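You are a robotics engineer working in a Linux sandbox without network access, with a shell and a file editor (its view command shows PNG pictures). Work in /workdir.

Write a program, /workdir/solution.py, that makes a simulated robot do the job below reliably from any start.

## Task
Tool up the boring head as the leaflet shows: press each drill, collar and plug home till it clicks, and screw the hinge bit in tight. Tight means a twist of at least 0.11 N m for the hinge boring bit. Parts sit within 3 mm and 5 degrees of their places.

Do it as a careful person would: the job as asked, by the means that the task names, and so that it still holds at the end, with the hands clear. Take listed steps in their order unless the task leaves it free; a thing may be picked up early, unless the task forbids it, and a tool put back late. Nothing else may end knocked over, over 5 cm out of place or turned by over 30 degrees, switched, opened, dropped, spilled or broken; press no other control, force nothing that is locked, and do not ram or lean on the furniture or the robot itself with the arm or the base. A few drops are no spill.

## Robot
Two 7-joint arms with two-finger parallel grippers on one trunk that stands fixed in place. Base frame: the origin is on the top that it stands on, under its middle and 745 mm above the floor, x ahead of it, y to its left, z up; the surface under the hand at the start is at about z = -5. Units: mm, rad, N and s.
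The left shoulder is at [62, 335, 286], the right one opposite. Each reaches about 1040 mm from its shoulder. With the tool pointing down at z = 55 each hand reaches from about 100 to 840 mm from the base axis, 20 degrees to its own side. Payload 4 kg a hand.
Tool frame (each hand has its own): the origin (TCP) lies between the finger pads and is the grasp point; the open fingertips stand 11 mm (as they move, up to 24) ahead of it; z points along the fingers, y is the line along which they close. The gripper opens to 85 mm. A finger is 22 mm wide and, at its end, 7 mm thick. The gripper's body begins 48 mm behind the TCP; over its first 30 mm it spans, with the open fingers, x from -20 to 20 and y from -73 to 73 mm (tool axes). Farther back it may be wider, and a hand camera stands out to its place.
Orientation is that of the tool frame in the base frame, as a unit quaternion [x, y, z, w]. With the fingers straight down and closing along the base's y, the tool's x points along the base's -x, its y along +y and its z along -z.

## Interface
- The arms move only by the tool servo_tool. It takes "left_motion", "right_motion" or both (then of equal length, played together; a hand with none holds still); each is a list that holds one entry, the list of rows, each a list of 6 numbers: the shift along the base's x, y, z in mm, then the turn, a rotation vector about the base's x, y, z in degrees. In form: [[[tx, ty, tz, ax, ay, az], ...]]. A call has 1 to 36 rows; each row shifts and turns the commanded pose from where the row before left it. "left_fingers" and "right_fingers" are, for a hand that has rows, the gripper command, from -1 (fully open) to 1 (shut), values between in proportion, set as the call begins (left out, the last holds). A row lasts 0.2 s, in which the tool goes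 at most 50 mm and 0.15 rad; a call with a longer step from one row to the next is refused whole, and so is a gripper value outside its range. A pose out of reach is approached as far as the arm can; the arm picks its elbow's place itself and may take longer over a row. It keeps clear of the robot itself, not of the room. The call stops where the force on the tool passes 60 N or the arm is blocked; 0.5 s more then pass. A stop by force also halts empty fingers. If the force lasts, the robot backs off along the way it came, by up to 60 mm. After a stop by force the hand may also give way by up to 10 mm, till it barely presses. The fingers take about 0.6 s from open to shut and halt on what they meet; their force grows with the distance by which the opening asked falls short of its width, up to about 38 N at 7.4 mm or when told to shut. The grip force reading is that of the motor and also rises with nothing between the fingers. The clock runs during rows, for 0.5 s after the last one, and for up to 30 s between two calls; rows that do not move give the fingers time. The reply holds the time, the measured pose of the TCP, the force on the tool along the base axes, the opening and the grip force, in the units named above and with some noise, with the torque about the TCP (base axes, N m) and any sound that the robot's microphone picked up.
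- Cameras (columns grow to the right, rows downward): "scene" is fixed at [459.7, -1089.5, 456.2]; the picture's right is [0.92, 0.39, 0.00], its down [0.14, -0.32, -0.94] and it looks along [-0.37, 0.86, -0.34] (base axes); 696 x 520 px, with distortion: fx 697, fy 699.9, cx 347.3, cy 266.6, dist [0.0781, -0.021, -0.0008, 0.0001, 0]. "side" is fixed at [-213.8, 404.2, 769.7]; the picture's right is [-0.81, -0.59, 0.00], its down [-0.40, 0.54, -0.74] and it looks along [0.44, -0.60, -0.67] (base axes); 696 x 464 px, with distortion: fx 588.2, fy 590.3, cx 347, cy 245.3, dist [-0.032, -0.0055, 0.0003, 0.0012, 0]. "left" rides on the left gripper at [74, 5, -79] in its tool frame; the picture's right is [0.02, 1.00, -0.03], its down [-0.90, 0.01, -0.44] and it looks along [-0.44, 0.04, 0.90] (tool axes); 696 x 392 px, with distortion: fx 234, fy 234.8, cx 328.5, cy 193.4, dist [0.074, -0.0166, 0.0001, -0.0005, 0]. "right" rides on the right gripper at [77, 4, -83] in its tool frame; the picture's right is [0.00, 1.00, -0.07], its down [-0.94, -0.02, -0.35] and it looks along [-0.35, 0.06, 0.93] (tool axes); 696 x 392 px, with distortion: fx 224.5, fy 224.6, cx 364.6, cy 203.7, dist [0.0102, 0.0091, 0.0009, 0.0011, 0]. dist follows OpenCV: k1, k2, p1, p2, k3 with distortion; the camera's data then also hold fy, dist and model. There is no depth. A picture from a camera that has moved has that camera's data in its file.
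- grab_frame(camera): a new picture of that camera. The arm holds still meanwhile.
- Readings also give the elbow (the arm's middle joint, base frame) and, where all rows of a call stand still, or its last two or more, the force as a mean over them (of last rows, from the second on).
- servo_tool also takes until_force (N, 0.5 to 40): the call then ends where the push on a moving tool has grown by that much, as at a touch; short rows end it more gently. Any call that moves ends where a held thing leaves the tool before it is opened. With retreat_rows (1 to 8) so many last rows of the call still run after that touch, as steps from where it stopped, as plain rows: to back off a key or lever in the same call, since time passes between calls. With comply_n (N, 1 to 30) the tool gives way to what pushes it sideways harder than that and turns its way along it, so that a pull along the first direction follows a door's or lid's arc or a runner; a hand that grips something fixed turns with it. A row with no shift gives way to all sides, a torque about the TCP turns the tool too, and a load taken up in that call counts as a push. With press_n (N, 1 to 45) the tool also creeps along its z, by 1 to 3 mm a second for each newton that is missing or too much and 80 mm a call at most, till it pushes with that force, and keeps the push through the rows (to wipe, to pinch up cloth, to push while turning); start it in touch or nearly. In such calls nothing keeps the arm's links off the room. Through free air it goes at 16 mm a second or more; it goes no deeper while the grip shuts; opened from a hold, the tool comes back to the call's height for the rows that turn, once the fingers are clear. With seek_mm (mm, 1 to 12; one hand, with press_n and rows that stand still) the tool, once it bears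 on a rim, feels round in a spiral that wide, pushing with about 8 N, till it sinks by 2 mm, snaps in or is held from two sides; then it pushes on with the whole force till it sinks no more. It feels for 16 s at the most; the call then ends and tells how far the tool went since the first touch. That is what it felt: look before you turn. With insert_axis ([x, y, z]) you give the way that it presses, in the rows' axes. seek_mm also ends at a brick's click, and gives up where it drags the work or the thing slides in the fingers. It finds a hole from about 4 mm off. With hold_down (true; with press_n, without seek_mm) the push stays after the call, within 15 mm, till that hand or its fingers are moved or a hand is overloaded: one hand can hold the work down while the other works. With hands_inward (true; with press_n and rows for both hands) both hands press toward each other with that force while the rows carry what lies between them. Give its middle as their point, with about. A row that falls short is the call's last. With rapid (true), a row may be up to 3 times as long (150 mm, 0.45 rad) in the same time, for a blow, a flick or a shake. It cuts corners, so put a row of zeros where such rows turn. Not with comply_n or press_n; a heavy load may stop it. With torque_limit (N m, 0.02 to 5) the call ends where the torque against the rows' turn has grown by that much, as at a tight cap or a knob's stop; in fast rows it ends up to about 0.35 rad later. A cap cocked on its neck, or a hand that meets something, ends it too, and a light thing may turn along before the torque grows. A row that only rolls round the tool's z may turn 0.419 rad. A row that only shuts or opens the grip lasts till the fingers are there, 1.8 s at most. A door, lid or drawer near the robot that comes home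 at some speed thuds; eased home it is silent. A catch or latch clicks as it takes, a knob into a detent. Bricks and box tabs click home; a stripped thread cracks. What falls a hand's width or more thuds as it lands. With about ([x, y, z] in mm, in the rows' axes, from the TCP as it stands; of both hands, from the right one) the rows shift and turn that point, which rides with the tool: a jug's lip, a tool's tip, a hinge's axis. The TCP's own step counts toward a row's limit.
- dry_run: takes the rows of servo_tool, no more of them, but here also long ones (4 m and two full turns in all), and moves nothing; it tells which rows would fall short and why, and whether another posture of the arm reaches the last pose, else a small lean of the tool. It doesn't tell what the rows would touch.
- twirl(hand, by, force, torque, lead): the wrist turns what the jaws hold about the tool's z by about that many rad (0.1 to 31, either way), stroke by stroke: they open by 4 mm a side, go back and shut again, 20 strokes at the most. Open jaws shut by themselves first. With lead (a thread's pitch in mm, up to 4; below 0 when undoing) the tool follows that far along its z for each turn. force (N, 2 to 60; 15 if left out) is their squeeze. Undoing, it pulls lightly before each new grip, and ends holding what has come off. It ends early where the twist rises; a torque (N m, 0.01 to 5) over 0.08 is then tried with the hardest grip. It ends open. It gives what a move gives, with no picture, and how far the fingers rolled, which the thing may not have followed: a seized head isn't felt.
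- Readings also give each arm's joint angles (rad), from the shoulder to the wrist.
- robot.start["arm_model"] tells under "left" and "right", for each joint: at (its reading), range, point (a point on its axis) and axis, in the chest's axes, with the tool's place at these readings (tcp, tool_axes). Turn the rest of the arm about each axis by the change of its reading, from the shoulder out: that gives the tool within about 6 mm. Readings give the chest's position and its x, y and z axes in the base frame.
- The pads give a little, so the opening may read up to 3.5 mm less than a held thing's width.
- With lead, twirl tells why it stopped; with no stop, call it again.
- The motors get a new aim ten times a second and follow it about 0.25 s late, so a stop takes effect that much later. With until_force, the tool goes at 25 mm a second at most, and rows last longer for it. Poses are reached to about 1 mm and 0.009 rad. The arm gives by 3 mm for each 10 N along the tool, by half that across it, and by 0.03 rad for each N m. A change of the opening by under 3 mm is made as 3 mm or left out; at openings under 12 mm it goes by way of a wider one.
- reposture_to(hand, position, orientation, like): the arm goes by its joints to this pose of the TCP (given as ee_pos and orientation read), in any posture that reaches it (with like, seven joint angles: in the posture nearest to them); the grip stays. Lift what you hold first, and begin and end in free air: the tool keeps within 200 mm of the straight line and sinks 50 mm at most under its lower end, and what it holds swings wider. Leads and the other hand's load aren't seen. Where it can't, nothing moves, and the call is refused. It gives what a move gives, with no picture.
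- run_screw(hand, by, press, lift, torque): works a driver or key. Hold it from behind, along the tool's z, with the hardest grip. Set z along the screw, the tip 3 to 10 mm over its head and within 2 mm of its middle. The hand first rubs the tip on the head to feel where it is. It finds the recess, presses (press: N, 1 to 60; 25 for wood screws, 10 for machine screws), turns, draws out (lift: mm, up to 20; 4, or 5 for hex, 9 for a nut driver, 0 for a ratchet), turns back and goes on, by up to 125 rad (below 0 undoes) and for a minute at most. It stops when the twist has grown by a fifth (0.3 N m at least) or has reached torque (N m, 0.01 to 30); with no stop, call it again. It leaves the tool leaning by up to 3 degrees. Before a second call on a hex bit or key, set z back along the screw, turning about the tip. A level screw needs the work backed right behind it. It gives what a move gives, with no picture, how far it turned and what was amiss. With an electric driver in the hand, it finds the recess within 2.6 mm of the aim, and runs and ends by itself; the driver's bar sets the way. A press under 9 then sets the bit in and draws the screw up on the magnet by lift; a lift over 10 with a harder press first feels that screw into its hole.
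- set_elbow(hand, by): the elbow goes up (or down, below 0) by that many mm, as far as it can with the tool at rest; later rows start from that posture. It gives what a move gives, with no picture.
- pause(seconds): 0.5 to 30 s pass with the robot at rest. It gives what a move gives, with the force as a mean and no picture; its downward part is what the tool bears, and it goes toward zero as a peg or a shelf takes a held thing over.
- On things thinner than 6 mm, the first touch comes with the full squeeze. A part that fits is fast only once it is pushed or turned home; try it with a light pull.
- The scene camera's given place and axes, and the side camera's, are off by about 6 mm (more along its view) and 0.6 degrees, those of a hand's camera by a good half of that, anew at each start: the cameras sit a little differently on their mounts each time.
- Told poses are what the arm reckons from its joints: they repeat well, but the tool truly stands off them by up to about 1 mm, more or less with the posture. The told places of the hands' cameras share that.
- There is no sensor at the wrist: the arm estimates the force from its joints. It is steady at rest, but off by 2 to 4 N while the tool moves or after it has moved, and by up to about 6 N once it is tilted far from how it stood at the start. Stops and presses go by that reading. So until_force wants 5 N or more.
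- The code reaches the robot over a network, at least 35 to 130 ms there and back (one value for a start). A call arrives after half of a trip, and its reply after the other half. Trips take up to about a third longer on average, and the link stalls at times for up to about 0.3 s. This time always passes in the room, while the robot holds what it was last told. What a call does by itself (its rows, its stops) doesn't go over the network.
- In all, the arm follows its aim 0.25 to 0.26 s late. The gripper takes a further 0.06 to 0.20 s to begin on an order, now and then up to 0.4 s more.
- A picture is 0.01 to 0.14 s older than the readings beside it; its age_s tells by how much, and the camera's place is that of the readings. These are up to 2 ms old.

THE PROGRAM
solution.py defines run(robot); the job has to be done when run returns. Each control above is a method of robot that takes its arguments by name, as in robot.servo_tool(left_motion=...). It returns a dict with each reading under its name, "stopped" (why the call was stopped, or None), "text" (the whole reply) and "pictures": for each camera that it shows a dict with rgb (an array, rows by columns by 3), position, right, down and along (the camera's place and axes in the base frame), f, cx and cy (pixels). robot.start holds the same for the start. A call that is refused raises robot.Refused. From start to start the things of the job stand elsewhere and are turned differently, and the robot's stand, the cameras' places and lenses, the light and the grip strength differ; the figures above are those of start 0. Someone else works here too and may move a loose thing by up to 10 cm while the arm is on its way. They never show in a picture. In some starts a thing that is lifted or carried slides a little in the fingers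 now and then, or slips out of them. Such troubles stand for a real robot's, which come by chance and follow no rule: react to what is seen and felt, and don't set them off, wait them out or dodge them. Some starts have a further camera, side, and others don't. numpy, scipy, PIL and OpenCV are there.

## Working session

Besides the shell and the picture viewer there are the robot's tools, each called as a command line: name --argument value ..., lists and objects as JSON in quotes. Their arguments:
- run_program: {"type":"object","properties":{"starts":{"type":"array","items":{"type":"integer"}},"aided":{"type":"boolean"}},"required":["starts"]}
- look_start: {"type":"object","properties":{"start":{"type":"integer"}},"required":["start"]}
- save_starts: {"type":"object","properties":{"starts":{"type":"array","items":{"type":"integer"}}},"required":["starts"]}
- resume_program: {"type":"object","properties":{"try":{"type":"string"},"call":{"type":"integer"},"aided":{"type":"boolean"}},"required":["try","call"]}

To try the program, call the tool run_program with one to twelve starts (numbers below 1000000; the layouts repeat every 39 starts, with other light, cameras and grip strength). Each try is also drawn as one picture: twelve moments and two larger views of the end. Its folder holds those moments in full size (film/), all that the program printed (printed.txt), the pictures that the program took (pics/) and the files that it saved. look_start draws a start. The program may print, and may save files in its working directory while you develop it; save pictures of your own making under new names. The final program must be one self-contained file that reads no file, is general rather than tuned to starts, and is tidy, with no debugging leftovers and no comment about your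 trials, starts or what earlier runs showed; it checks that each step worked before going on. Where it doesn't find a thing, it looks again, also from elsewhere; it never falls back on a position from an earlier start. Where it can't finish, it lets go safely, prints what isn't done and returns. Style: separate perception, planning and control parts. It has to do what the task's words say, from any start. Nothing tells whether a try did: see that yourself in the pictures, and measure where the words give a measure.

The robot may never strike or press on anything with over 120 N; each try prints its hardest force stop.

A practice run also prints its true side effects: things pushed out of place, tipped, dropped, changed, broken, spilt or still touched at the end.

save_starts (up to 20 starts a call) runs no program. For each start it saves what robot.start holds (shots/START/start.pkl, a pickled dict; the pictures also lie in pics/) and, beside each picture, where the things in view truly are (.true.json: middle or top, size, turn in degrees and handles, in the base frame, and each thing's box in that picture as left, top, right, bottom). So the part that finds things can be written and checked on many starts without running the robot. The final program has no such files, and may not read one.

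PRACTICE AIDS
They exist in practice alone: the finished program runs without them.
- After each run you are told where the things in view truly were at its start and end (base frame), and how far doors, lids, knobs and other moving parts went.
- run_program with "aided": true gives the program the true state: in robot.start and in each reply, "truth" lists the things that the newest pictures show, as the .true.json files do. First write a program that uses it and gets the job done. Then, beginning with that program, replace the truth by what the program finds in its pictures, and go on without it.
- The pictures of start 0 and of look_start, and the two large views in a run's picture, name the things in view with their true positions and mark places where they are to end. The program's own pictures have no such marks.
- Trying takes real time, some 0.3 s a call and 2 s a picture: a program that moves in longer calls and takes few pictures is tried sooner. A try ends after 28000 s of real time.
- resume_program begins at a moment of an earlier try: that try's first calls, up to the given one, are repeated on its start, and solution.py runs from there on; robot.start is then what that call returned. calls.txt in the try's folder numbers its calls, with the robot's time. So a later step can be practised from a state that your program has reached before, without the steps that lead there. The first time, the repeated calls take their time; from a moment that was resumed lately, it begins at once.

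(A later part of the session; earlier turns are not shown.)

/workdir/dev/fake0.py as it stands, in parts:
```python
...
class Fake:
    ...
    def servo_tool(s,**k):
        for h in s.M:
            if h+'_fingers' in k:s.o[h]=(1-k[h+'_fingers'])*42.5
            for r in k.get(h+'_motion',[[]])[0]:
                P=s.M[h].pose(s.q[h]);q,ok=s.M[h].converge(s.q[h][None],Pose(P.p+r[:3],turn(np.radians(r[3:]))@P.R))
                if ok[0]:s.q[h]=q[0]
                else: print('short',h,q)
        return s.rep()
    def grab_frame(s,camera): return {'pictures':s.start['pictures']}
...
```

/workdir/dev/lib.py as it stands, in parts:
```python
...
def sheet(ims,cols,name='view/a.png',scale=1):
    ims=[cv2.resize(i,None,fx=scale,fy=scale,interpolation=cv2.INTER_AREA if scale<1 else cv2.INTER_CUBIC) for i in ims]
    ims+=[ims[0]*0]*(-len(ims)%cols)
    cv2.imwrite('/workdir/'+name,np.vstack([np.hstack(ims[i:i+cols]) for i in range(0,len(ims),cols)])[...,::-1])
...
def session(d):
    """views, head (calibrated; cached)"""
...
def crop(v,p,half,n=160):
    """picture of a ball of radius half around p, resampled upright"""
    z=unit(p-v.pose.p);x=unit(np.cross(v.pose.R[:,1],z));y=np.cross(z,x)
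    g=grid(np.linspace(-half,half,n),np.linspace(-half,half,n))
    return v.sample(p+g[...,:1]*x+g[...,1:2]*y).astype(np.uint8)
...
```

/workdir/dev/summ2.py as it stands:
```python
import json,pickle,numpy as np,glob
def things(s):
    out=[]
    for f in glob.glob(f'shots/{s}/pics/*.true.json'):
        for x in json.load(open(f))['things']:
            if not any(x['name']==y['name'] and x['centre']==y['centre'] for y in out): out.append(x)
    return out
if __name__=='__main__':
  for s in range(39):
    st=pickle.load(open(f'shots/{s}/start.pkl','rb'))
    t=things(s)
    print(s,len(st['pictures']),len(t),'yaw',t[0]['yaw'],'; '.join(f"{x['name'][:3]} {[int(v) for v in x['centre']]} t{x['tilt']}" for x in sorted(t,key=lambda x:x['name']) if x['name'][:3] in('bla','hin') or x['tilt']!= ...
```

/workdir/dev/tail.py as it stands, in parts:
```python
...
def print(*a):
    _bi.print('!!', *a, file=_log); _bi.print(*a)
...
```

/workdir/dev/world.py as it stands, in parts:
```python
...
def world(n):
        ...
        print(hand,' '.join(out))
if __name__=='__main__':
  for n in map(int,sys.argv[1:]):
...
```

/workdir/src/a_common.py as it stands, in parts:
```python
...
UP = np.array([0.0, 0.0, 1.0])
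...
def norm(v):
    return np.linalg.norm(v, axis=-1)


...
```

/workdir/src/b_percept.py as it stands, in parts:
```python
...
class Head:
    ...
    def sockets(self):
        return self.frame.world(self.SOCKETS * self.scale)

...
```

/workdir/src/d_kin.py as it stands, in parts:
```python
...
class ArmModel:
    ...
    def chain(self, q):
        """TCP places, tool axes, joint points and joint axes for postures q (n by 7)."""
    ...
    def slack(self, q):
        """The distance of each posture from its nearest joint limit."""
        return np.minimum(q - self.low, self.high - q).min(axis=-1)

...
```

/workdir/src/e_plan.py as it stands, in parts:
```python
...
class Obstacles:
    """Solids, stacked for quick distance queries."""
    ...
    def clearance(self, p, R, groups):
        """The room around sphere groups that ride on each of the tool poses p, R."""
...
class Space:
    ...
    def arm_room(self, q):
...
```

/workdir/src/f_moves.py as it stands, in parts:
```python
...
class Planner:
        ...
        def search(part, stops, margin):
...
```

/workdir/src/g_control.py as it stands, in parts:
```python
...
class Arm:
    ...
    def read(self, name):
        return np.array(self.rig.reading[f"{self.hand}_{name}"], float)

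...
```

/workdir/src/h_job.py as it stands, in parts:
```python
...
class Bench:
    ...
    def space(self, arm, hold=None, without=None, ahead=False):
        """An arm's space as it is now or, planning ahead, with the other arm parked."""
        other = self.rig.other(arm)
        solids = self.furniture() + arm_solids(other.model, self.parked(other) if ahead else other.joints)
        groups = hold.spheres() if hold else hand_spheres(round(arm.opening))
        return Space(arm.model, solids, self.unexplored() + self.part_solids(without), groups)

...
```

```bash
cd /workdir && awk '/touch/{f=1} f' runs/011_start23/log.txt | grep -E "114|TEXT" | grep -v "TEXT right joints allow" | sed 's/ about=.* ->/ ->/' | cut -c1-300 | head -18; echo;  awk '/touch/{f=1} f' runs/011_start27/log.txt | grep -E "\-114|touch" | sed 's/ about=.* ->/ ->/' | cut -c1-200; echo; awk '/in hand collar/{f=1} f' runs/011_start23/log.txt | head -9 | cut -c1-220;  grep -h -A1 seek_mm runs/011_*/log.txt | cut -c1-300; grep -E "^(#|!!)" runs/011_start36/log.txt | awk '/MOVE plug/{f=1} f' | cut -c1-100 | head -24
```

```text
302 478s/480 servo r motion=[0,0,0,0,0,-114.6,16] -> [293.9, -348.2, 130.0] F [-3.4, -1.2, 2.3] T -0.14 o 33.1 
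308 485s/486 servo r motion=[0,0,0,0,0,114.6,16] -> [293.5, -349.0, 128.8] F [-0.1, 1.2, -0.4] T -0.12 o 44.6 
310 490s/490 servo r motion=[0,0,0,0,0,-114.6,16] -> [292.9, -349.1, 128.6] F [-4.2, -2.8, 6.2] T 0.07 o 33.1 
316 498s/497 servo r motion=[0,0,0,0,0,114.6,16] -> [293.8, -348.9, 126.2] F [-0.3, -1.2, 0.6] T -0.12 o 45.7 
318 503s/502 servo r motion=[0,0,0,0,0,-114.6,16] -> [292.8, -348.9, 125.8] F [-3.8, -5.2, 4.1] T -0.1 o 32.4 
322 510s/508 servo r motion=[0,0,0,0,0,114.6,16] -> [293.8, -348.9, 121.8] F [0.7, -0.6, 0.6] T -0.15 o 45.4 
324 515s/513 servo r motion=[0,0,0,0,0,-114.6,16] -> [293.0, -349.2, 121.2] F [-4.0, -3.0, 3.0] T -0.11 o 32.4 
328 523s/518 servo r motion=[0,0,0,0,0,114.6,16] -> [293.8, -348.6, 116.0] F [1.1, -0.3, -0.5] T -0.12 o 44.6 
330 528s/523 servo r motion=[0,0,0,0,0,-114.6,16] -> [293.0, -348.9, 115.8] F [-4.3, -3.5, 7.3] T -0.08 o 32.8 
334 535s/528 servo r motion=[0,0,0,0,0,114.6,16] -> [293.8, -348.7, 109.8] F [1.0, -0.6, -0.2] T -0.12 o 45.4 
336 540s/533 servo r motion=[0,0,0,0,0,-114.6,16] -> [292.5, -349.4, 109.4] F [-7.3, -4.5, 6.3] T -0.11 o 32.8 
340 548s/538 servo r motion=[0,0,0,0,0,114.6,16] -> [293.6, -348.8, 102.2] F [0.1, -0.1, -0.9] T -0.16 o 45.4 
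342 551s/540 servo r motion=[0,0,0,0,0,-114.6,16] -> [293.4, -349.2, 101.9] F [-1.4, -1.0, 0.6] T -0.15 o 33.1 {'stopped': 'stopped in row 5 (right hand): the torque grew by the amount asked; the commanded pose is now the measured one', 'stopped in row 5 (right hand)': 'the torque grew by the amount

# touch 5.590445965549833
480 793s/785 servo r motion=[0,0,0,0,0,-114.6,16] -> [314.0, -215.7, 127.7] F [1.4, -1.6, 2.4] T -0.05 o 31.3 
488 807s/797 servo r motion=[0,0,0,0,0,-114.6,16] -> [314.4, -215.2, 125.5] F [1.5, 0.4, 3.2] T 0.03 o 32.0 
496 820s/808 servo r motion=[0,0,0,0,0,-114.6,16] -> [314.6, -215.4, 121.4] F [1.4, -1.6, 2.3] T -0.02 o 32.0 
502 831s/815 servo r motion=[0,0,0,0,0,-114.6,16] -> [314.7, -215.3, 115.3] F [-0.8, -0.6, -0.8] T -0.05 o 32.0 {'stopped': 'stopped in row 7 (right hand): the torque grew by the amount asked; the com

# in hand collar 0.46 [-0.   -3.1  -0.14 -0.89]
249 402s/403 servo r motion=[0,0,-21,0,0,0,3] -> [248.0, -57.9, 172.4] F [-0.3, -1.3, 1.3] T -0.05 o 18.7 
250 404s/406 servo r motion=[0,0,-12,0,0,0,9] until_f=6 -> [247.6, -57.4, 160.2] F [0.4, -0.3, -1.0] T 0.04 o 18.7 
251 407s/410 servo r motion=[0,0,-31.4,0,0,0,8] until_f=12 -> [247.8, -57.1, 130.8] F [0.8, -0.9, 2.8] T -0.03 o 18.7 {'stopped': "stopped in row 8 (right hand): the force on the tool changed by as much as was asked; the
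252 408s/411 servo r motion=[0,0,-3,0,0,0,3] -> [247.8, -57.0, 130.7] F [0.0, -2.1, 9.7] T -0.03 o 18.7 
253 409s/413 servo r motion=[0,0,-3,0,0,0,3] -> [247.8, -57.0, 130.6] F [-0.9, -3.7, 17.1] T -0.03 o 18.7 
254 410s/415 servo r motion=[0,0,-3,0,0,0,3] -> [247.8, -57.0, 130.5] F [-2.0, -5.1, 24.4] T -0.02 o 18.7 
255 411s/417 servo r motion=[0,0,-3,0,0,0,3] -> [247.4, -57.0, 129.6] F [-3.0, -6.6, 30.3] T -0.08 o 18.7 {'heard': 'snap'}
256 412s/418 servo r motion=[0,0,10.8,0,0,0,2] -> [247.4, -57.0, 129.6] F [1.5, -0.9, 2.2] T -0.08 o 18.7 
126 254s/242 servo r motion=[0,0,0,0,0,0,3] press_n=9 seek_mm=3 insert_=[0,0,-1] -> [219.4, -50.2, 116.6] F [0.5, -0.1, 0.6] T -0.09 o 14.8 {'stopped': 'stopped in row 3 (right hand): it sank and bears again, or is held from two sides; the commanded pose is now the measured one', 'the right tool wen
   TEXT right joints allow a turn about the tool's z of: [4.538, -3.84] | the right tool went since the first touch: [0.6, -0.3, 0.1] | stopped in row 3 (right hand): it sank and bears again, or is held from two sides; the commanded pose is now the measured one
# MOVE plug 1 left hole [-0.62  0.   -0.79] 7.5
# again plug 0.58 [ 0.6  -0.23  0.  ] 0.6
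# again plug 0.55 [ 0.61 -0.33  0.  ] 0.1
# in hand plug 0.43 [-0.75 -0.08 -0.21  0.06]
# PUT True [-0.02 -0.02  0.26]
# again plug 0.08 [ 0.82 -4.64  0.  ] 0.0
# MOVE plug 1 right seat [ 0.  0. -1.] 4.2
# again plug 0.09 [ 7.25 -9.35  0.  ] 0.0
!! the plug is not where it was
# MOVE plug 1 right hole [-0.62  0.   -0.79] 7.1
# again plug 0.54 [0.1  0.38 0.  ] 8.2
# again plug 0.54 [0.23 0.25 0.  ] 8.9
!! reposture_to was refused: it found no way there; nothing moved
# found collar 0.71 [ 448.3  -409.03   32.78] [0. 0. 1.] [ 0.94 -0.73]
# found plug 0.62 [ 28.39 229.65   7.98] [-0.42 -0.91  0.  ] [-1.08 -0.19]
# MOVE plug 1 right flat [ 0.94  0.   -0.34] 4.9
# again plug 0.09 [7.49 9.42 0.  ] 32.4
!! the plug is not where it was
# found plug 0.52 [ 98.86 202.78   7.98] [-0.73 -0.68  0.  ] [-1.09 -0.12]
# found plug 0.49 [  8.37 282.06  17.64] [ 0.  0. -1.] [-0.77 -0.51]
# MOVE plug 1 right flat [0. 1. 0.] 6.1
# again plug 0.51 [-0.27  0.41  0.  ] 6.7
# again plug 0.51 [0.1  0.26 0.  ] 1.1
# in hand plug 0.64 [ 0.07  1.59  0.03 -0.01]
```

```bash
cd /workdir && awk '/in hand plug/{f=1} f' runs/011_start36/log.txt | head -9 | cut -c1-150; cat > dev/t.py <<'EOF'
__name__='x';import sys;sys.modules['x']=sys.modules['__main__'];exec(open('dev/world.py').read())
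import ast
rows=[]
for d in glob.glob('runs/01[01]_*'):
    n=int(d.split('start')[1]);b=world(n);q={}
    for l in open(d+'/log.txt'):
        m=re.search(r"repos (.) .*'q': (\[.*?\])",l);r=re.search(r"REFUSED reposture_to (.).*'like': (\[.*?\])",l)
        if not(m or r): continue
        h={'l':'left','r':'right'}[(m or r)[1]];g=np.array(ast.literal_eval((m or r)[2]));A=b.rig.arms[h]
        if h in q:
            Q=np.linspace(q[h],g,21);p,R,pts,_=A.model.chain(Q)
            sp=b.space(A,ahead=True);Obstacles.FAR=200
            rows.append((bool(r),n,min(p[0,2],p[-1,2])-p[:,2].min(),norm(p-np.linspace(p[0],p[-1],21)).max(),sp.arm_room(Q).min(),sp.obstacles.clearance(p,R,sp.groups).min(),q[h][1]*g[1]<0,q[h][5]*g[5]<0,pts[-1,3,2],np.abs(g-q[h]).max(),A.model.slack(g)))
        if m: q[h]=g
rows=np.array(rows,float);print('refused,start,sink,dev,arm,hand,flip2,flip6,elbowz,dq,slack');print(np.unique(rows[rows[:,0]>0],axis=0));ok=rows[rows[:,0]==0];print(len(ok),'\n',np.percentile(ok,[0,5,50,95,100],axis=0),ok.sum(0)[6:8])
ims=[]
for d,ks,pt in (('runs/011_start23',[-1],None),('runs/011_start27',[-1],None)):
    vs,H=session(d);ims.append(crop(vs[-1],H.sockets[9]+18*UP,40,300))
vs,H=session('runs/011_start36');L=open('runs/011_start36/log.txt').read();k=int(re.findall(r'view (\d+)',L[:L.index('in hand plug')])[-1])
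ims+=[crop(v,vs[k].tool.world([0,0,25])-15*UP,70,300) for v in vs[k:k+2]]
sheet(ims,4)
EOF
python3 dev/t.py
```

```text
# in hand plug 0.43 [-0.75 -0.08 -0.21  0.06]
186 339s/331 servo l motion=[0,0,-25,0,0,0,4] -> [166.8, 119.5, 62.2] F [-0.8, 0.9, -0.6] T 0.33 o 19.2 
187 342s/333 servo l motion=[0,0,-11.4,0,0,0,9] until_f=6 -> [167.0, 119.2, 51.1] F [-1.9, -0.3, -0.5] T 0.21 o 19.2 
# PUT True [-0.02 -0.02  0.26]
188 343s/334 servo l motion=[0,0,0,0,0,0,1] fingers=0.17 -> [167.0, 119.2, 51.1] F [-1.8, -0.2, -0.5] T 0.21 o 35.5 {'heard': 'thud'}
189 344s/335 servo l motion=[0,0,48,0,0,0,4] -> [167.2, 119.5, 99.5] F [-1.8, 0.0, -2.1] T 0.0 o 36.0 
190 LOOK left view 36
# again plug 0.08 [ 0.82 -4.64  0.  ] 0.0
# MOVE plug 1 right seat [ 0.  0. -1.] 4.2
refused,start,sink,dev,arm,hand,flip2,flip6,elbowz,dq,slack
[[   1.     27.      0.     35.3   111.55  108.      0.      0.    439.31    0.64    0.11]
 [   1.     27.      0.     43.24   87.26   59.      0.      0.    600.38    0.63    0.1 ]
 [   1.     27.      0.     45.26   22.54   48.      1.      0.    652.57    0.71    0.29]
 [   1.     27.      0.     56.24   48.28   26.      1.      0.    705.94    2.08    0.11]
 [   1.     27.      0.     56.6    60.17  200.      0.      0.    462.62    0.87    0.61]
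 [   1.     27.      0.    119.8   174.25   74.      0.      0.    561.11    0.66    0.1 ]
 [   1.     28.      0.     94.29  -53.51 -117.      0.      0.    582.89    0.65    0.46]
 [   1.     36.      0.     28.22  184.01   18.      0.      1.    605.62    0.63    0.99]
 [   1.     36.      0.     31.09  153.36   24.      0.      1.    668.7     0.7     1.17]
 [   1.     36.      0.     35.73  200.    176.      1.      0.    684.41    0.6     0.67]]
981 
 [[  0.     0.     0.     0.   -10.6   -1.     0.     0.   352.18   0.    -0.02]
 [  0.     0.     0.     1.84  15.95  19.     0.     0.   522.16   0.23   0.2 ]
 [  0.    23.     0.    13.24  90.34  55.     0.     0.   655.26   0.61   0.49]
 [  0.    36.     2.71  55.55 189.11 159.     1.     0.   704.72   1.92   0.89]
 [  0.    36.    28.29 322.47 200.   200.     1.     1.   706.77   4.43   1.12]] [110.  14.]
```

View /workdir/view/a.png

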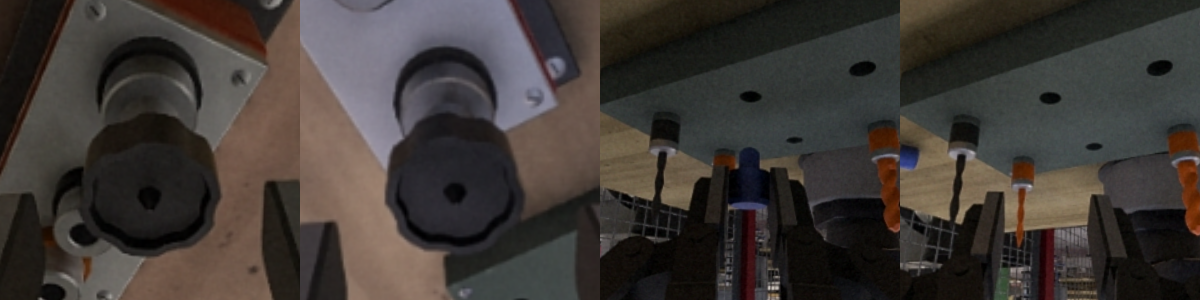

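```bash
cd /workdir && cat > dev/trace.py <<'EOF'
import json,sys,numpy as np,re
d,name=sys.argv[1],sys.argv[2];lo,hi=(int(x) for x in sys.argv[3:5]) if len(sys.argv)>3 else (0,9999)
V={json.loads(l)['n']:json.loads(l) for l in open(d+'/views.jsonl')};seen=[];n=0
for l in open(d+'/log.txt'):
    m=re.match(r'(\d+) ',l)
    if m: n=int(m[1])
    if m and 'LOOK' in l:
        for t in V[n]['truth'] or []:
            k=(t['centre'],t['tilt'])
            if name in t['name'] and k not in seen:
                seen.append(k)
                if lo<=n<=hi: print('   truth',n,*k)
    elif lo<=n<=hi and (l.startswith(('!!','# MOVE','# PUT')) or 'heard' in l): print(l.strip()[:150])
EOF
python3 dev/trace.py runs/011_start36 plug 0 235 | grep -v drill; echo; python3 dev/trace.py runs/011_start27 plug 220 420
```

```text
   truth 9 [106.0, 238.0, 8.0] 90
   truth 9 [413.0, -541.0, 8.0] 90
133 263s/254 servo r motion=[0,0,-3,0,0,0,3] -> [219.0, -50.5, 115.3] F [-2.1, -6.5, 36.4] T -0.01 o 14.8 {'heard': 'snap'}
# PUT True [-0.05 -1.05 -0.19]
161 297s/293 servo r motion=[0,0,-3,0,0,0,3] -> [253.2, -101.8, 115.9] F [-3.5, -4.4, 39.0] T -0.03 o 14.8 {'heard': 'snap'}
# PUT True [-0.18 -0.52  0.41]
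# MOVE plug 1 left hole [-0.62  0.   -0.79] 7.5
   truth 185 [151.0, 118.0, 65.0] 0
# PUT True [-0.02 -0.02  0.26]
188 343s/334 servo l motion=[0,0,0,0,0,0,1] fingers=0.17 -> [167.0, 119.2, 51.1] F [-1.8, -0.2, -0.5] T 0.21 o 35.5 {'heard': 'thud'}
   truth 190 [28.0, 229.0, 8.0] 90
# MOVE plug 1 right seat [ 0.  0. -1.] 4.2
!! the plug is not where it was
# MOVE plug 1 right hole [-0.62  0.   -0.79] 7.1
!! reposture_to was refused: it found no way there; nothing moved
   truth 220 [414.0, -517.0, 148.0] 48
   truth 223 [387.0, -541.0, 147.0] 46
   truth 226 [424.0, -509.0, 109.0] 38
   truth 230 [387.0, -541.0, 109.0] 38

220 386s/392 servo r motion=[0,0,-3,0,0,0,3] -> [181.5, -30.3, 108.7] F [-0.3, -2.2, 4.9] T 0.01 o 14.8 {'heard': 'snap'}
# PUT True [-0.38  0.01  0.69]
# MOVE plug 1 right hole [ 0.71  0.   -0.71] 7.8
!! reposture_to was refused: it found no way there; nothing moved
# MOVE plug 1 left flat [-1.  0. -0.] 6.3
   truth 253 [108.0, -594.0, 345.0] 45
   truth 273 [250.0, -331.0, 31.0] 90
# PUT True [-0.2  -0.28 -0.15]
   truth 278 [246.0, -334.0, 5.0] 90
# MOVE plug 1 right hole [-0.62  0.   -0.79] 7.7
!! reposture_to was refused: it found no way there; nothing moved
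# MOVE plug 1 right hole [-0.62  0.   -0.79] 7.7
   truth 290 [100.0, -372.0, 4.0] 90
   truth 290 [253.0, -329.0, 5.0] 90
!! reposture_to was refused: it found no way there; nothing moved
   truth 303 [354.0, -364.0, 115.0] 72
   truth 306 [292.0, -379.0, 140.0] 47
# MOVE plug 1 right flat [-0.94  0.   -0.34] 4.2
   truth 311 [369.0, -251.0, 5.0] 90
!! the plug is not where it was
# MOVE plug 1 right flat [ 0.37 -0.89 -0.27] 9.3
!! the plug is not where it was
# MOVE plug 1 right flat [ 0.37 -0.89 -0.27] 8.5
   truth 341 [444.0, -195.0, 34.0] 105
# PUT True [ 0.28 -0.72  0.16]
   truth 346 [435.0, -205.0, 5.0] 90
# MOVE plug 1 right hole [ 0.71  0.   -0.71] 7.1
!! the plug is not where it was
# MOVE plug 1 right hole [ 0.71  0.   -0.71] 6.6
   truth 369 [99.0, 145.0, 65.0] 0
# PUT True [ 0.05 -0.29 -0.59]
   truth 374 [99.0, 146.0, 21.0] 0
# MOVE plug 1 right seat [ 0.  0. -1.] 2.8
   truth 391 [164.0, -7.0, 118.0] 0
396 664s/665 servo r motion=[0,0,-3,0,0,0,3] -> [165.3, -6.3, 108.3] F [-0.1, -3.6, 13.6] T -0.01 o 18.4 {'heard': 'snap'}
# PUT True [ 0.79 -0.24  0.39]
   truth 400 [164.0, -6.0, 83.0] 0
# MOVE collar 0 right seat [-0.17  0.   -0.98] 5.0
```

```bash
cd /workdir && grep -n -E "^ *18[5-9]" runs/011_start36/calls.txt | cut -c1-140; cat > solution.py <<'EOF'
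import numpy as np
def run(robot):
    def show(tag, r=None):
        t = robot.grab_frame(camera='left')['truth']
        print(tag, r and (r['left_ee_pos'], r['left_force'], r['left_opening'], r.get('heard')), [(x['centre'], x['tilt']) for x in t if 'plug' in x['name']])
    show('start')
    show('open', robot.servo_tool(left_motion=[[[0]*6]], left_fingers=1-23/42.5))
    show('open', robot.servo_tool(left_motion=[[[0]*6]], left_fingers=1-35/42.5))
EOF
```

```text
185:185 337.9 s grab_frame
186:186 339.3 s servo_tool
187:187 341.7 s servo_tool
188:188 342.7 s servo_tool
189:189 344.1 s servo_tool
```

resume_program --try "011_start36" --call 187 --aided true

```text
start 36: the program ran to its end; ended at 344 s after 5 calls; force stops 0; side effects: the hand isn't clear of head blank1; picture: runs/012_start36/film.png
truly, at the start (base frame, mm): thin black drill middle [151.0, 118.0, 45.0], turned -56.0 degrees; thin orange drill middle [70.0, 129.0, 45.0], turned -56.0 degrees; thin black drill middle [122.0, 163.0, 45.0], turned -56.0 degrees; thin orange drill middle [481.0, -379.0, 45.0], turned -56.0 degrees; thin black drill middle [488.0, -503.0, 45.0], turned -56.0 degrees; thick black drill middle [458.0, -458.0, 45.0], turned -56.0 degrees; thick orange drill middle [129.0, 39.0, 45.0], turned -56.0 degrees; countersink collar middle [449.0, -410.0, 33.0], turned -158.0 degrees; countersink collar middle [491.0, -448.0, 33.0], turned -32.0 degrees; blanking plug middle [106.0, 238.0, 8.0], turned -154.0 degrees; blanking plug middle [413.0, -541.0, 8.0], turned -55.0 degrees; hinge boring bit middle [356.0, -8.0, 11.0], turned 100.0 degrees; boring head leaflet middle [639.0, -104.0, 128.0], turned -60.0 degrees
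truly, at the end (base frame, mm): thin black drill middle [253.0, -101.0, 109.0], turned -71.0 degrees; thin orange drill middle [70.0, 129.0, 45.0], turned -56.0 degrees; thin black drill middle [122.0, 163.0, 45.0], turned -56.0 degrees; thin orange drill middle [481.0, -379.0, 45.0], turned -56.0 degrees; thin black drill middle [488.0, -503.0, 45.0], turned -56.0 degrees; thick black drill middle [219.0, -49.0, 109.0], turned -131.0 degrees; thick orange drill middle [129.0, 39.0, 45.0], turned -56.0 degrees; countersink collar middle [449.0, -410.0, 33.0], turned -158.0 degrees; countersink collar middle [491.0, -448.0, 33.0], turned -32.0 degrees; blanking plug middle [151.0, 119.0, 25.0], turned 19.0 degrees; blanking plug middle [413.0, -541.0, 8.0], turned -55.0 degrees; hinge boring bit middle [356.0, -8.0, 11.0], turned 100.0 degrees
start None [([152.0, 119.0, 29.0], 0), ([413.0, -541.0, 8.0], 90)]
open ([166.9, 119.3, 51.2], [-1.9, -0.1, -0.4], 22.8, None) [([151.0, 119.0, 25.0], 0), ([413.0, -541.0, 8.0], 90)]
open ([166.9, 119.3, 51.2], [-1.9, -0.2, -0.3], 34.8, None) [([151.0, 119.0, 25.0], 0), ([413.0, -541.0, 8.0], 90)]
```

```bash
cd /workdir && cat > solution.py <<'EOF'
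import numpy as np
def run(robot):
    def show(tag, r=None):
        t = robot.grab_frame(camera='left')['truth']
        print(tag, r and (r['left_ee_pos'], r['left_force'], r['left_opening'], r.get('heard')), [(x['centre'], x['tilt']) for x in t if 'plug' in x['name']])
    show('open', robot.servo_tool(left_motion=[[[0]*6]], left_fingers=0.17))
    show('later')
EOF
```

```text
(no output)
```

resume_program --try "011_start36" --call 187 --aided true

```text
start 36: the program ran to its end; ended at 343 s after 3 calls; force stops 0; side effects: none; picture: runs/013_start36/film.png
truly, at the start (base frame, mm): thin black drill middle [151.0, 118.0, 45.0], turned -56.0 degrees; thin orange drill middle [70.0, 129.0, 45.0], turned -56.0 degrees; thin black drill middle [122.0, 163.0, 45.0], turned -56.0 degrees; thin orange drill middle [481.0, -379.0, 45.0], turned -56.0 degrees; thin black drill middle [488.0, -503.0, 45.0], turned -56.0 degrees; thick black drill middle [458.0, -458.0, 45.0], turned -56.0 degrees; thick orange drill middle [129.0, 39.0, 45.0], turned -56.0 degrees; countersink collar middle [449.0, -410.0, 33.0], turned -158.0 degrees; countersink collar middle [491.0, -448.0, 33.0], turned -32.0 degrees; blanking plug middle [106.0, 238.0, 8.0], turned -154.0 degrees; blanking plug middle [413.0, -541.0, 8.0], turned -55.0 degrees; hinge boring bit middle [356.0, -8.0, 11.0], turned 100.0 degrees; boring head leaflet middle [639.0, -104.0, 128.0], turned -60.0 degrees
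truly, at the end (base frame, mm): thin black drill middle [253.0, -101.0, 109.0], turned -71.0 degrees; thin orange drill middle [70.0, 129.0, 45.0], turned -56.0 degrees; thin black drill middle [122.0, 163.0, 45.0], turned -56.0 degrees; thin orange drill middle [481.0, -379.0, 45.0], turned -56.0 degrees; thin black drill middle [488.0, -503.0, 45.0], turned -56.0 degrees; thick black drill middle [219.0, -49.0, 109.0], turned -131.0 degrees; thick orange drill middle [129.0, 39.0, 45.0], turned -56.0 degrees; countersink collar middle [449.0, -410.0, 33.0], turned -158.0 degrees; countersink collar middle [491.0, -448.0, 33.0], turned -32.0 degrees; blanking plug middle [28.0, 258.0, 11.0], turned 110.0 degrees; blanking plug middle [413.0, -541.0, 8.0], turned -55.0 degrees; hinge boring bit middle [356.0, -8.0, 11.0], turned 100.0 degrees
open ([166.9, 119.3, 51.2], [-1.8, -0.2, -0.5], 35.5, 'thud') [([58.0, 259.0, 20.0], 50), ([413.0, -541.0, 8.0], 90)]
later None [([29.0, 272.0, 13.0], 72), ([413.0, -541.0, 8.0], 90)]
```

```bash
cd /workdir && cat > solution.py <<'EOF'
import numpy as np
def run(robot):
    def go(rows, **k): return robot.servo_tool(right_motion=[rows], **k)
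    Z = [[0]*6]
    def show(tag, r):
        t = robot.grab_frame(camera='right')['truth']
        print(tag, r['right_ee_pos'][2], r['right_force'], r['right_wrist_torque'][2], r['right_opening'], r.get('heard') or '', (r['stopped'] or '')[:18], [(x['centre'][2], x['yaw']) for x in t if 'hinge' in x['name']])
    for k in range(16):
        r = go([[0,0,-0.02,0,0,-8]]*15 + Z*2, torque_limit=0.2)
        show(k, r)
        if r['stopped']: break
        go(Z, right_fingers=0); go([[0,0,0,0,0,20]]*6); go(Z, right_fingers=1)
    for k in range(12):
        show('+', go([[0,0,0,0,0,-1 if k < 6 else -3]]*(1 if k < 9 else 5) + Z*3))
    show('open', go(Z*4, right_fingers=0))
    r = robot.twirl(hand='right', by=3.0, torque=0.2, lead=1.0)
    show('twirl', r); print(r['text'][-350:])
EOF
```

```text
(no output)
```

resume_program --try "011_start23" --call 301 --aided true

```text
start 23: the program ran to its end; ended at 548 s after 45 calls; force stops 0; side effects: the hand isn't clear of head hinge bit; picture: runs/014_start23/film.png
truly, at the start (base frame, mm): thin black drill middle [304.0, -578.0, 40.0], turned -81.0 degrees; thin orange drill middle [186.0, 168.0, 40.0], turned -81.0 degrees; thin black drill middle [255.0, 125.0, 40.0], turned -81.0 degrees; thin orange drill middle [348.0, -465.0, 40.0], turned -81.0 degrees; thin black drill middle [203.0, 64.0, 40.0], turned -81.0 degrees; thick black drill middle [295.0, -526.0, 40.0], turned -81.0 degrees; thick orange drill middle [247.0, 177.0, 40.0], turned -81.0 degrees; countersink collar middle [281.0, -494.0, 28.0], turned -152.0 degrees; countersink collar middle [366.0, -509.0, 28.0], turned -97.0 degrees; blanking plug middle [306.0, 243.0, 4.0], turned -4.0 degrees; blanking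 plug middle [415.0, -500.0, 4.0], turned 104.0 degrees; hinge boring bit middle [99.0, 188.0, 7.0], turned 130.0 degrees; boring head leaflet middle [552.0, -260.0, 136.0], turned -82.0 degrees
truly, at the end (base frame, mm): thin black drill middle [304.0, -578.0, 40.0], turned -81.0 degrees; thin orange drill middle [186.0, 168.0, 40.0], turned -81.0 degrees; thin black drill middle [255.0, 125.0, 40.0], turned -81.0 degrees; thin orange drill middle [348.0, -465.0, 40.0], turned -81.0 degrees; thin black drill middle [257.0, -118.0, 103.0], turned -111.0 degrees; thick black drill middle [248.0, -58.0, 103.0], turned 9.0 degrees; thick orange drill middle [247.0, 177.0, 40.0], turned -81.0 degrees; countersink collar middle [248.0, -58.0, 113.0], turned -136.0 degrees; countersink collar middle [366.0, -509.0, 28.0], turned -97.0 degrees; blanking plug middle [252.0, -88.0, 84.0], turned 145.0 degrees; blanking plug middle [415.0, -500.0, 4.0], turned 104.0 degrees; hinge boring bit middle [293.0, -349.0, 100.0], turned -111.0 degrees; boring head leaflet middle [552.0, -260.0, 136.0], turned -82.0 degrees
0 129.9 [0.6, -2.5, -2.9] -0.14 33.1   [(102.0, 40.0)]
1 130.1 [-2.0, -3.2, 0.9] -0.21 33.1   [(101.0, -81.0)]
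2 130.5 [-1.2, -2.9, 1.5] -0.11 33.1   [(101.0, 159.0)]
3 130.6 [0.3, -1.1, 2.2] -0.17 33.1  stopped in row 3 ( [(101.0, 138.0)]
+ 130.6 [1.6, -0.7, 2.1] -0.1 33.1   [(101.0, 137.0)]
+ 130.6 [1.7, -0.1, 2.5] -0.16 33.1   [(101.0, 136.0)]
+ 130.6 [1.6, 0.4, 1.9] -0.02 33.1   [(101.0, 135.0)]
+ 130.6 [1.8, 0.3, 1.1] -0.18 33.1   [(101.0, 134.0)]
+ 130.6 [1.0, 0.5, 2.1] -0.17 33.1   [(101.0, 133.0)]
+ 130.6 [0.6, 0.9, 1.9] -0.1 33.1   [(101.0, 132.0)]
+ 130.6 [0.5, -0.5, 0.3] -0.28 33.1   [(101.0, 129.0)]
+ 130.5 [1.6, -0.6, 1.1] -0.16 33.1   [(101.0, 126.0)]
+ 130.5 [0.6, -0.5, 1.3] -0.2 33.1   [(101.0, 123.0)]
+ 130.5 [-0.2, -0.3, 0.4] -0.05 33.1   [(101.0, 108.0)]
+ 130.4 [-0.1, 0.0, 1.7] -0.23 33.1   [(101.0, 93.0)]
+ 130.4 [-2.6, -0.5, 1.0] -0.15 33.1   [(101.0, 78.0)]
open 130.4 [-0.4, 1.0, 1.6] -0.15 42.8   [(101.0, 78.0)]
twirl 129.8 [1.7, -1.6, -0.3] -0.11 49.3   [(100.0, -111.0)]
force: [1.64, -1.45, -0.33]
right_wrist_torque: [0.09, 0.12, -0.11]
right_opening: 49.3
right_grasp_force: 0.1
right_joint angles: [-0.712, 0.202, -0.724, 2.407, 0.26, 0.583, -1.854]
right_elbow: [116.1, -388.2, 699.0]
chest position: [-0.0, 0.0, 285.9]
chest axes: [[1.0, 0.0, 0.0], [0.0, 1.0, 0.0], [0.0, 0.0, 1.0]]
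fingers rolled: 3.002
strokes: 3
```

```bash
cd /workdir; ls; ls src dev; wc -l src/*.py dev/*.py; cat dev/build.sh; cat dev/tail.py
```

```text
__pycache__
dev
pics
runs
shots
solution.py
src
start0
view
dev:
base0.py
build.sh
cam.py
fake0.py
fits.pkl
leaf0.py
lib.py
s2.pkl
summ.py
summ2.py
summ3.py
t.py
tail.py
trace.py
world.py
x_collect.py
x_room.py
x_sub.py

src:
a_common.py
b_percept.py
c_parts.py
d_kin.py
e_plan.py
f_moves.py
g_control.py
h_job.py
i_fit.py
   110 src/a_common.py
   301 src/b_percept.py
   388 src/c_parts.py
   101 src/d_kin.py
   207 src/e_plan.py
   269 src/f_moves.py
   140 src/g_control.py
   230 src/h_job.py
    97 src/i_fit.py
    26 dev/base0.py
    40 dev/cam.py
    37 dev/fake0.py
    19 dev/leaf0.py
    70 dev/lib.py
     7 dev/summ.py
    12 dev/summ2.py
    16 dev/summ3.py
    21 dev/t.py
    33 dev/tail.py
    13 dev/trace.py
    69 dev/world.py
    31 dev/x_collect.py
     7 dev/x_room.py
    27 dev/x_sub.py
  2271 total
cd /workdir; cat src/*.py > solution.py
if [ "$1" != final ]; then cat dev/tail.py $@ >> solution.py; fi
python3 -m py_compile solution.py


# ---- development harness ----
import json as _json, time as _time, sys as _sys, pickle as _pickle, builtins as _bi
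_log = open('log.txt', 'w', buffering=1)
_meta = open('views.jsonl', 'w', buffering=1)
np.set_printoptions(suppress=True, precision=2, linewidth=200)
def dbg(*a): _bi.print('#', *a, file=_log)
def print(*a):
    _bi.print('!!', *a, file=_log); _bi.print(*a)
_state = {'n': 0, 'truth': {}, 't0': _time.time()}
_call = Rig.call
def _logged(self, control, **k):
    h = k.get('hand') or k.get('camera') or ('left' if 'left_motion' in k else 'right')
    if h not in ('left', 'right'): h = 'left'
    a = {x: (np.round(np.sum(v[0], axis=0), 1).tolist() + [len(v[0])] if x.endswith('motion') else np.round(v, 2).tolist() if not isinstance(v, (str, bool)) else v) for x, v in k.items() if x not in ('hand', 'orientation', 'camera')}
    try:
        r = _call(self, control, **k)
    except Setback as e:
        _bi.print('REFUSED', control, h, a, e, file=_log); raise
    _state['n'] += 1
    if 'truth' in r: _state['truth'] = r['truth']
    g = self.reading
    if control == 'grab_frame':
        _meta.write(_json.dumps({'n': _state['n'], 'hand': k['camera'], 'p': g[h + '_ee_pos'], 'q': g[h + '_orientation'], 'open': g[h + '_opening'], 'truth': r.get('truth'), 'joints': {x: g[x + '_joint angles'] for x in ('left', 'right')}}) + '\n')
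        _state['v'] = _state.get('v', -1) + 1
        _bi.print(_state['n'], 'LOOK', h, 'view', _state['v'], file=_log); return r
    extra = {x: v for x, v in r.items() if not x.startswith(('left_', 'right_', 'chest', 'truth', 'text', 'pictures', 'time', 'left joints', 'right joints')) and v is not None}
    if 'like' in a: extra['dq'] = round(float(np.abs(np.array(a.pop('like')) - g[h + '_joint angles']).max()), 2); a.pop('position'); extra['q'] = np.round(g[h + '_joint angles'], 2).tolist()
    _bi.print(_state['n'], f"{g['time_s']:.0f}s/{_time.time() - _state['t0']:.0f}", control[:5], h[0], ' '.join(f"{x.replace(h + '_', '')[:7]}={v}" for x, v in a.items()).replace('.0,', ',').replace(', ', ','), '->', g[h + '_ee_pos'], 'F', g[h + '_force'], 'T', g[h + '_wrist_torque'][2], 'o', g[h + '_opening'], extra or '', file=_log)
    if 'seek_mm' in k or control == 'twirl' or _state.get('verbose'): _bi.print('   TEXT', ' | '.join(l for l in r['text'].split('\n') if not l.startswith(('left_', 'right_', 'chest', 'time_s')))[:400], file=_log)
    return r
Rig.call = _logged
```

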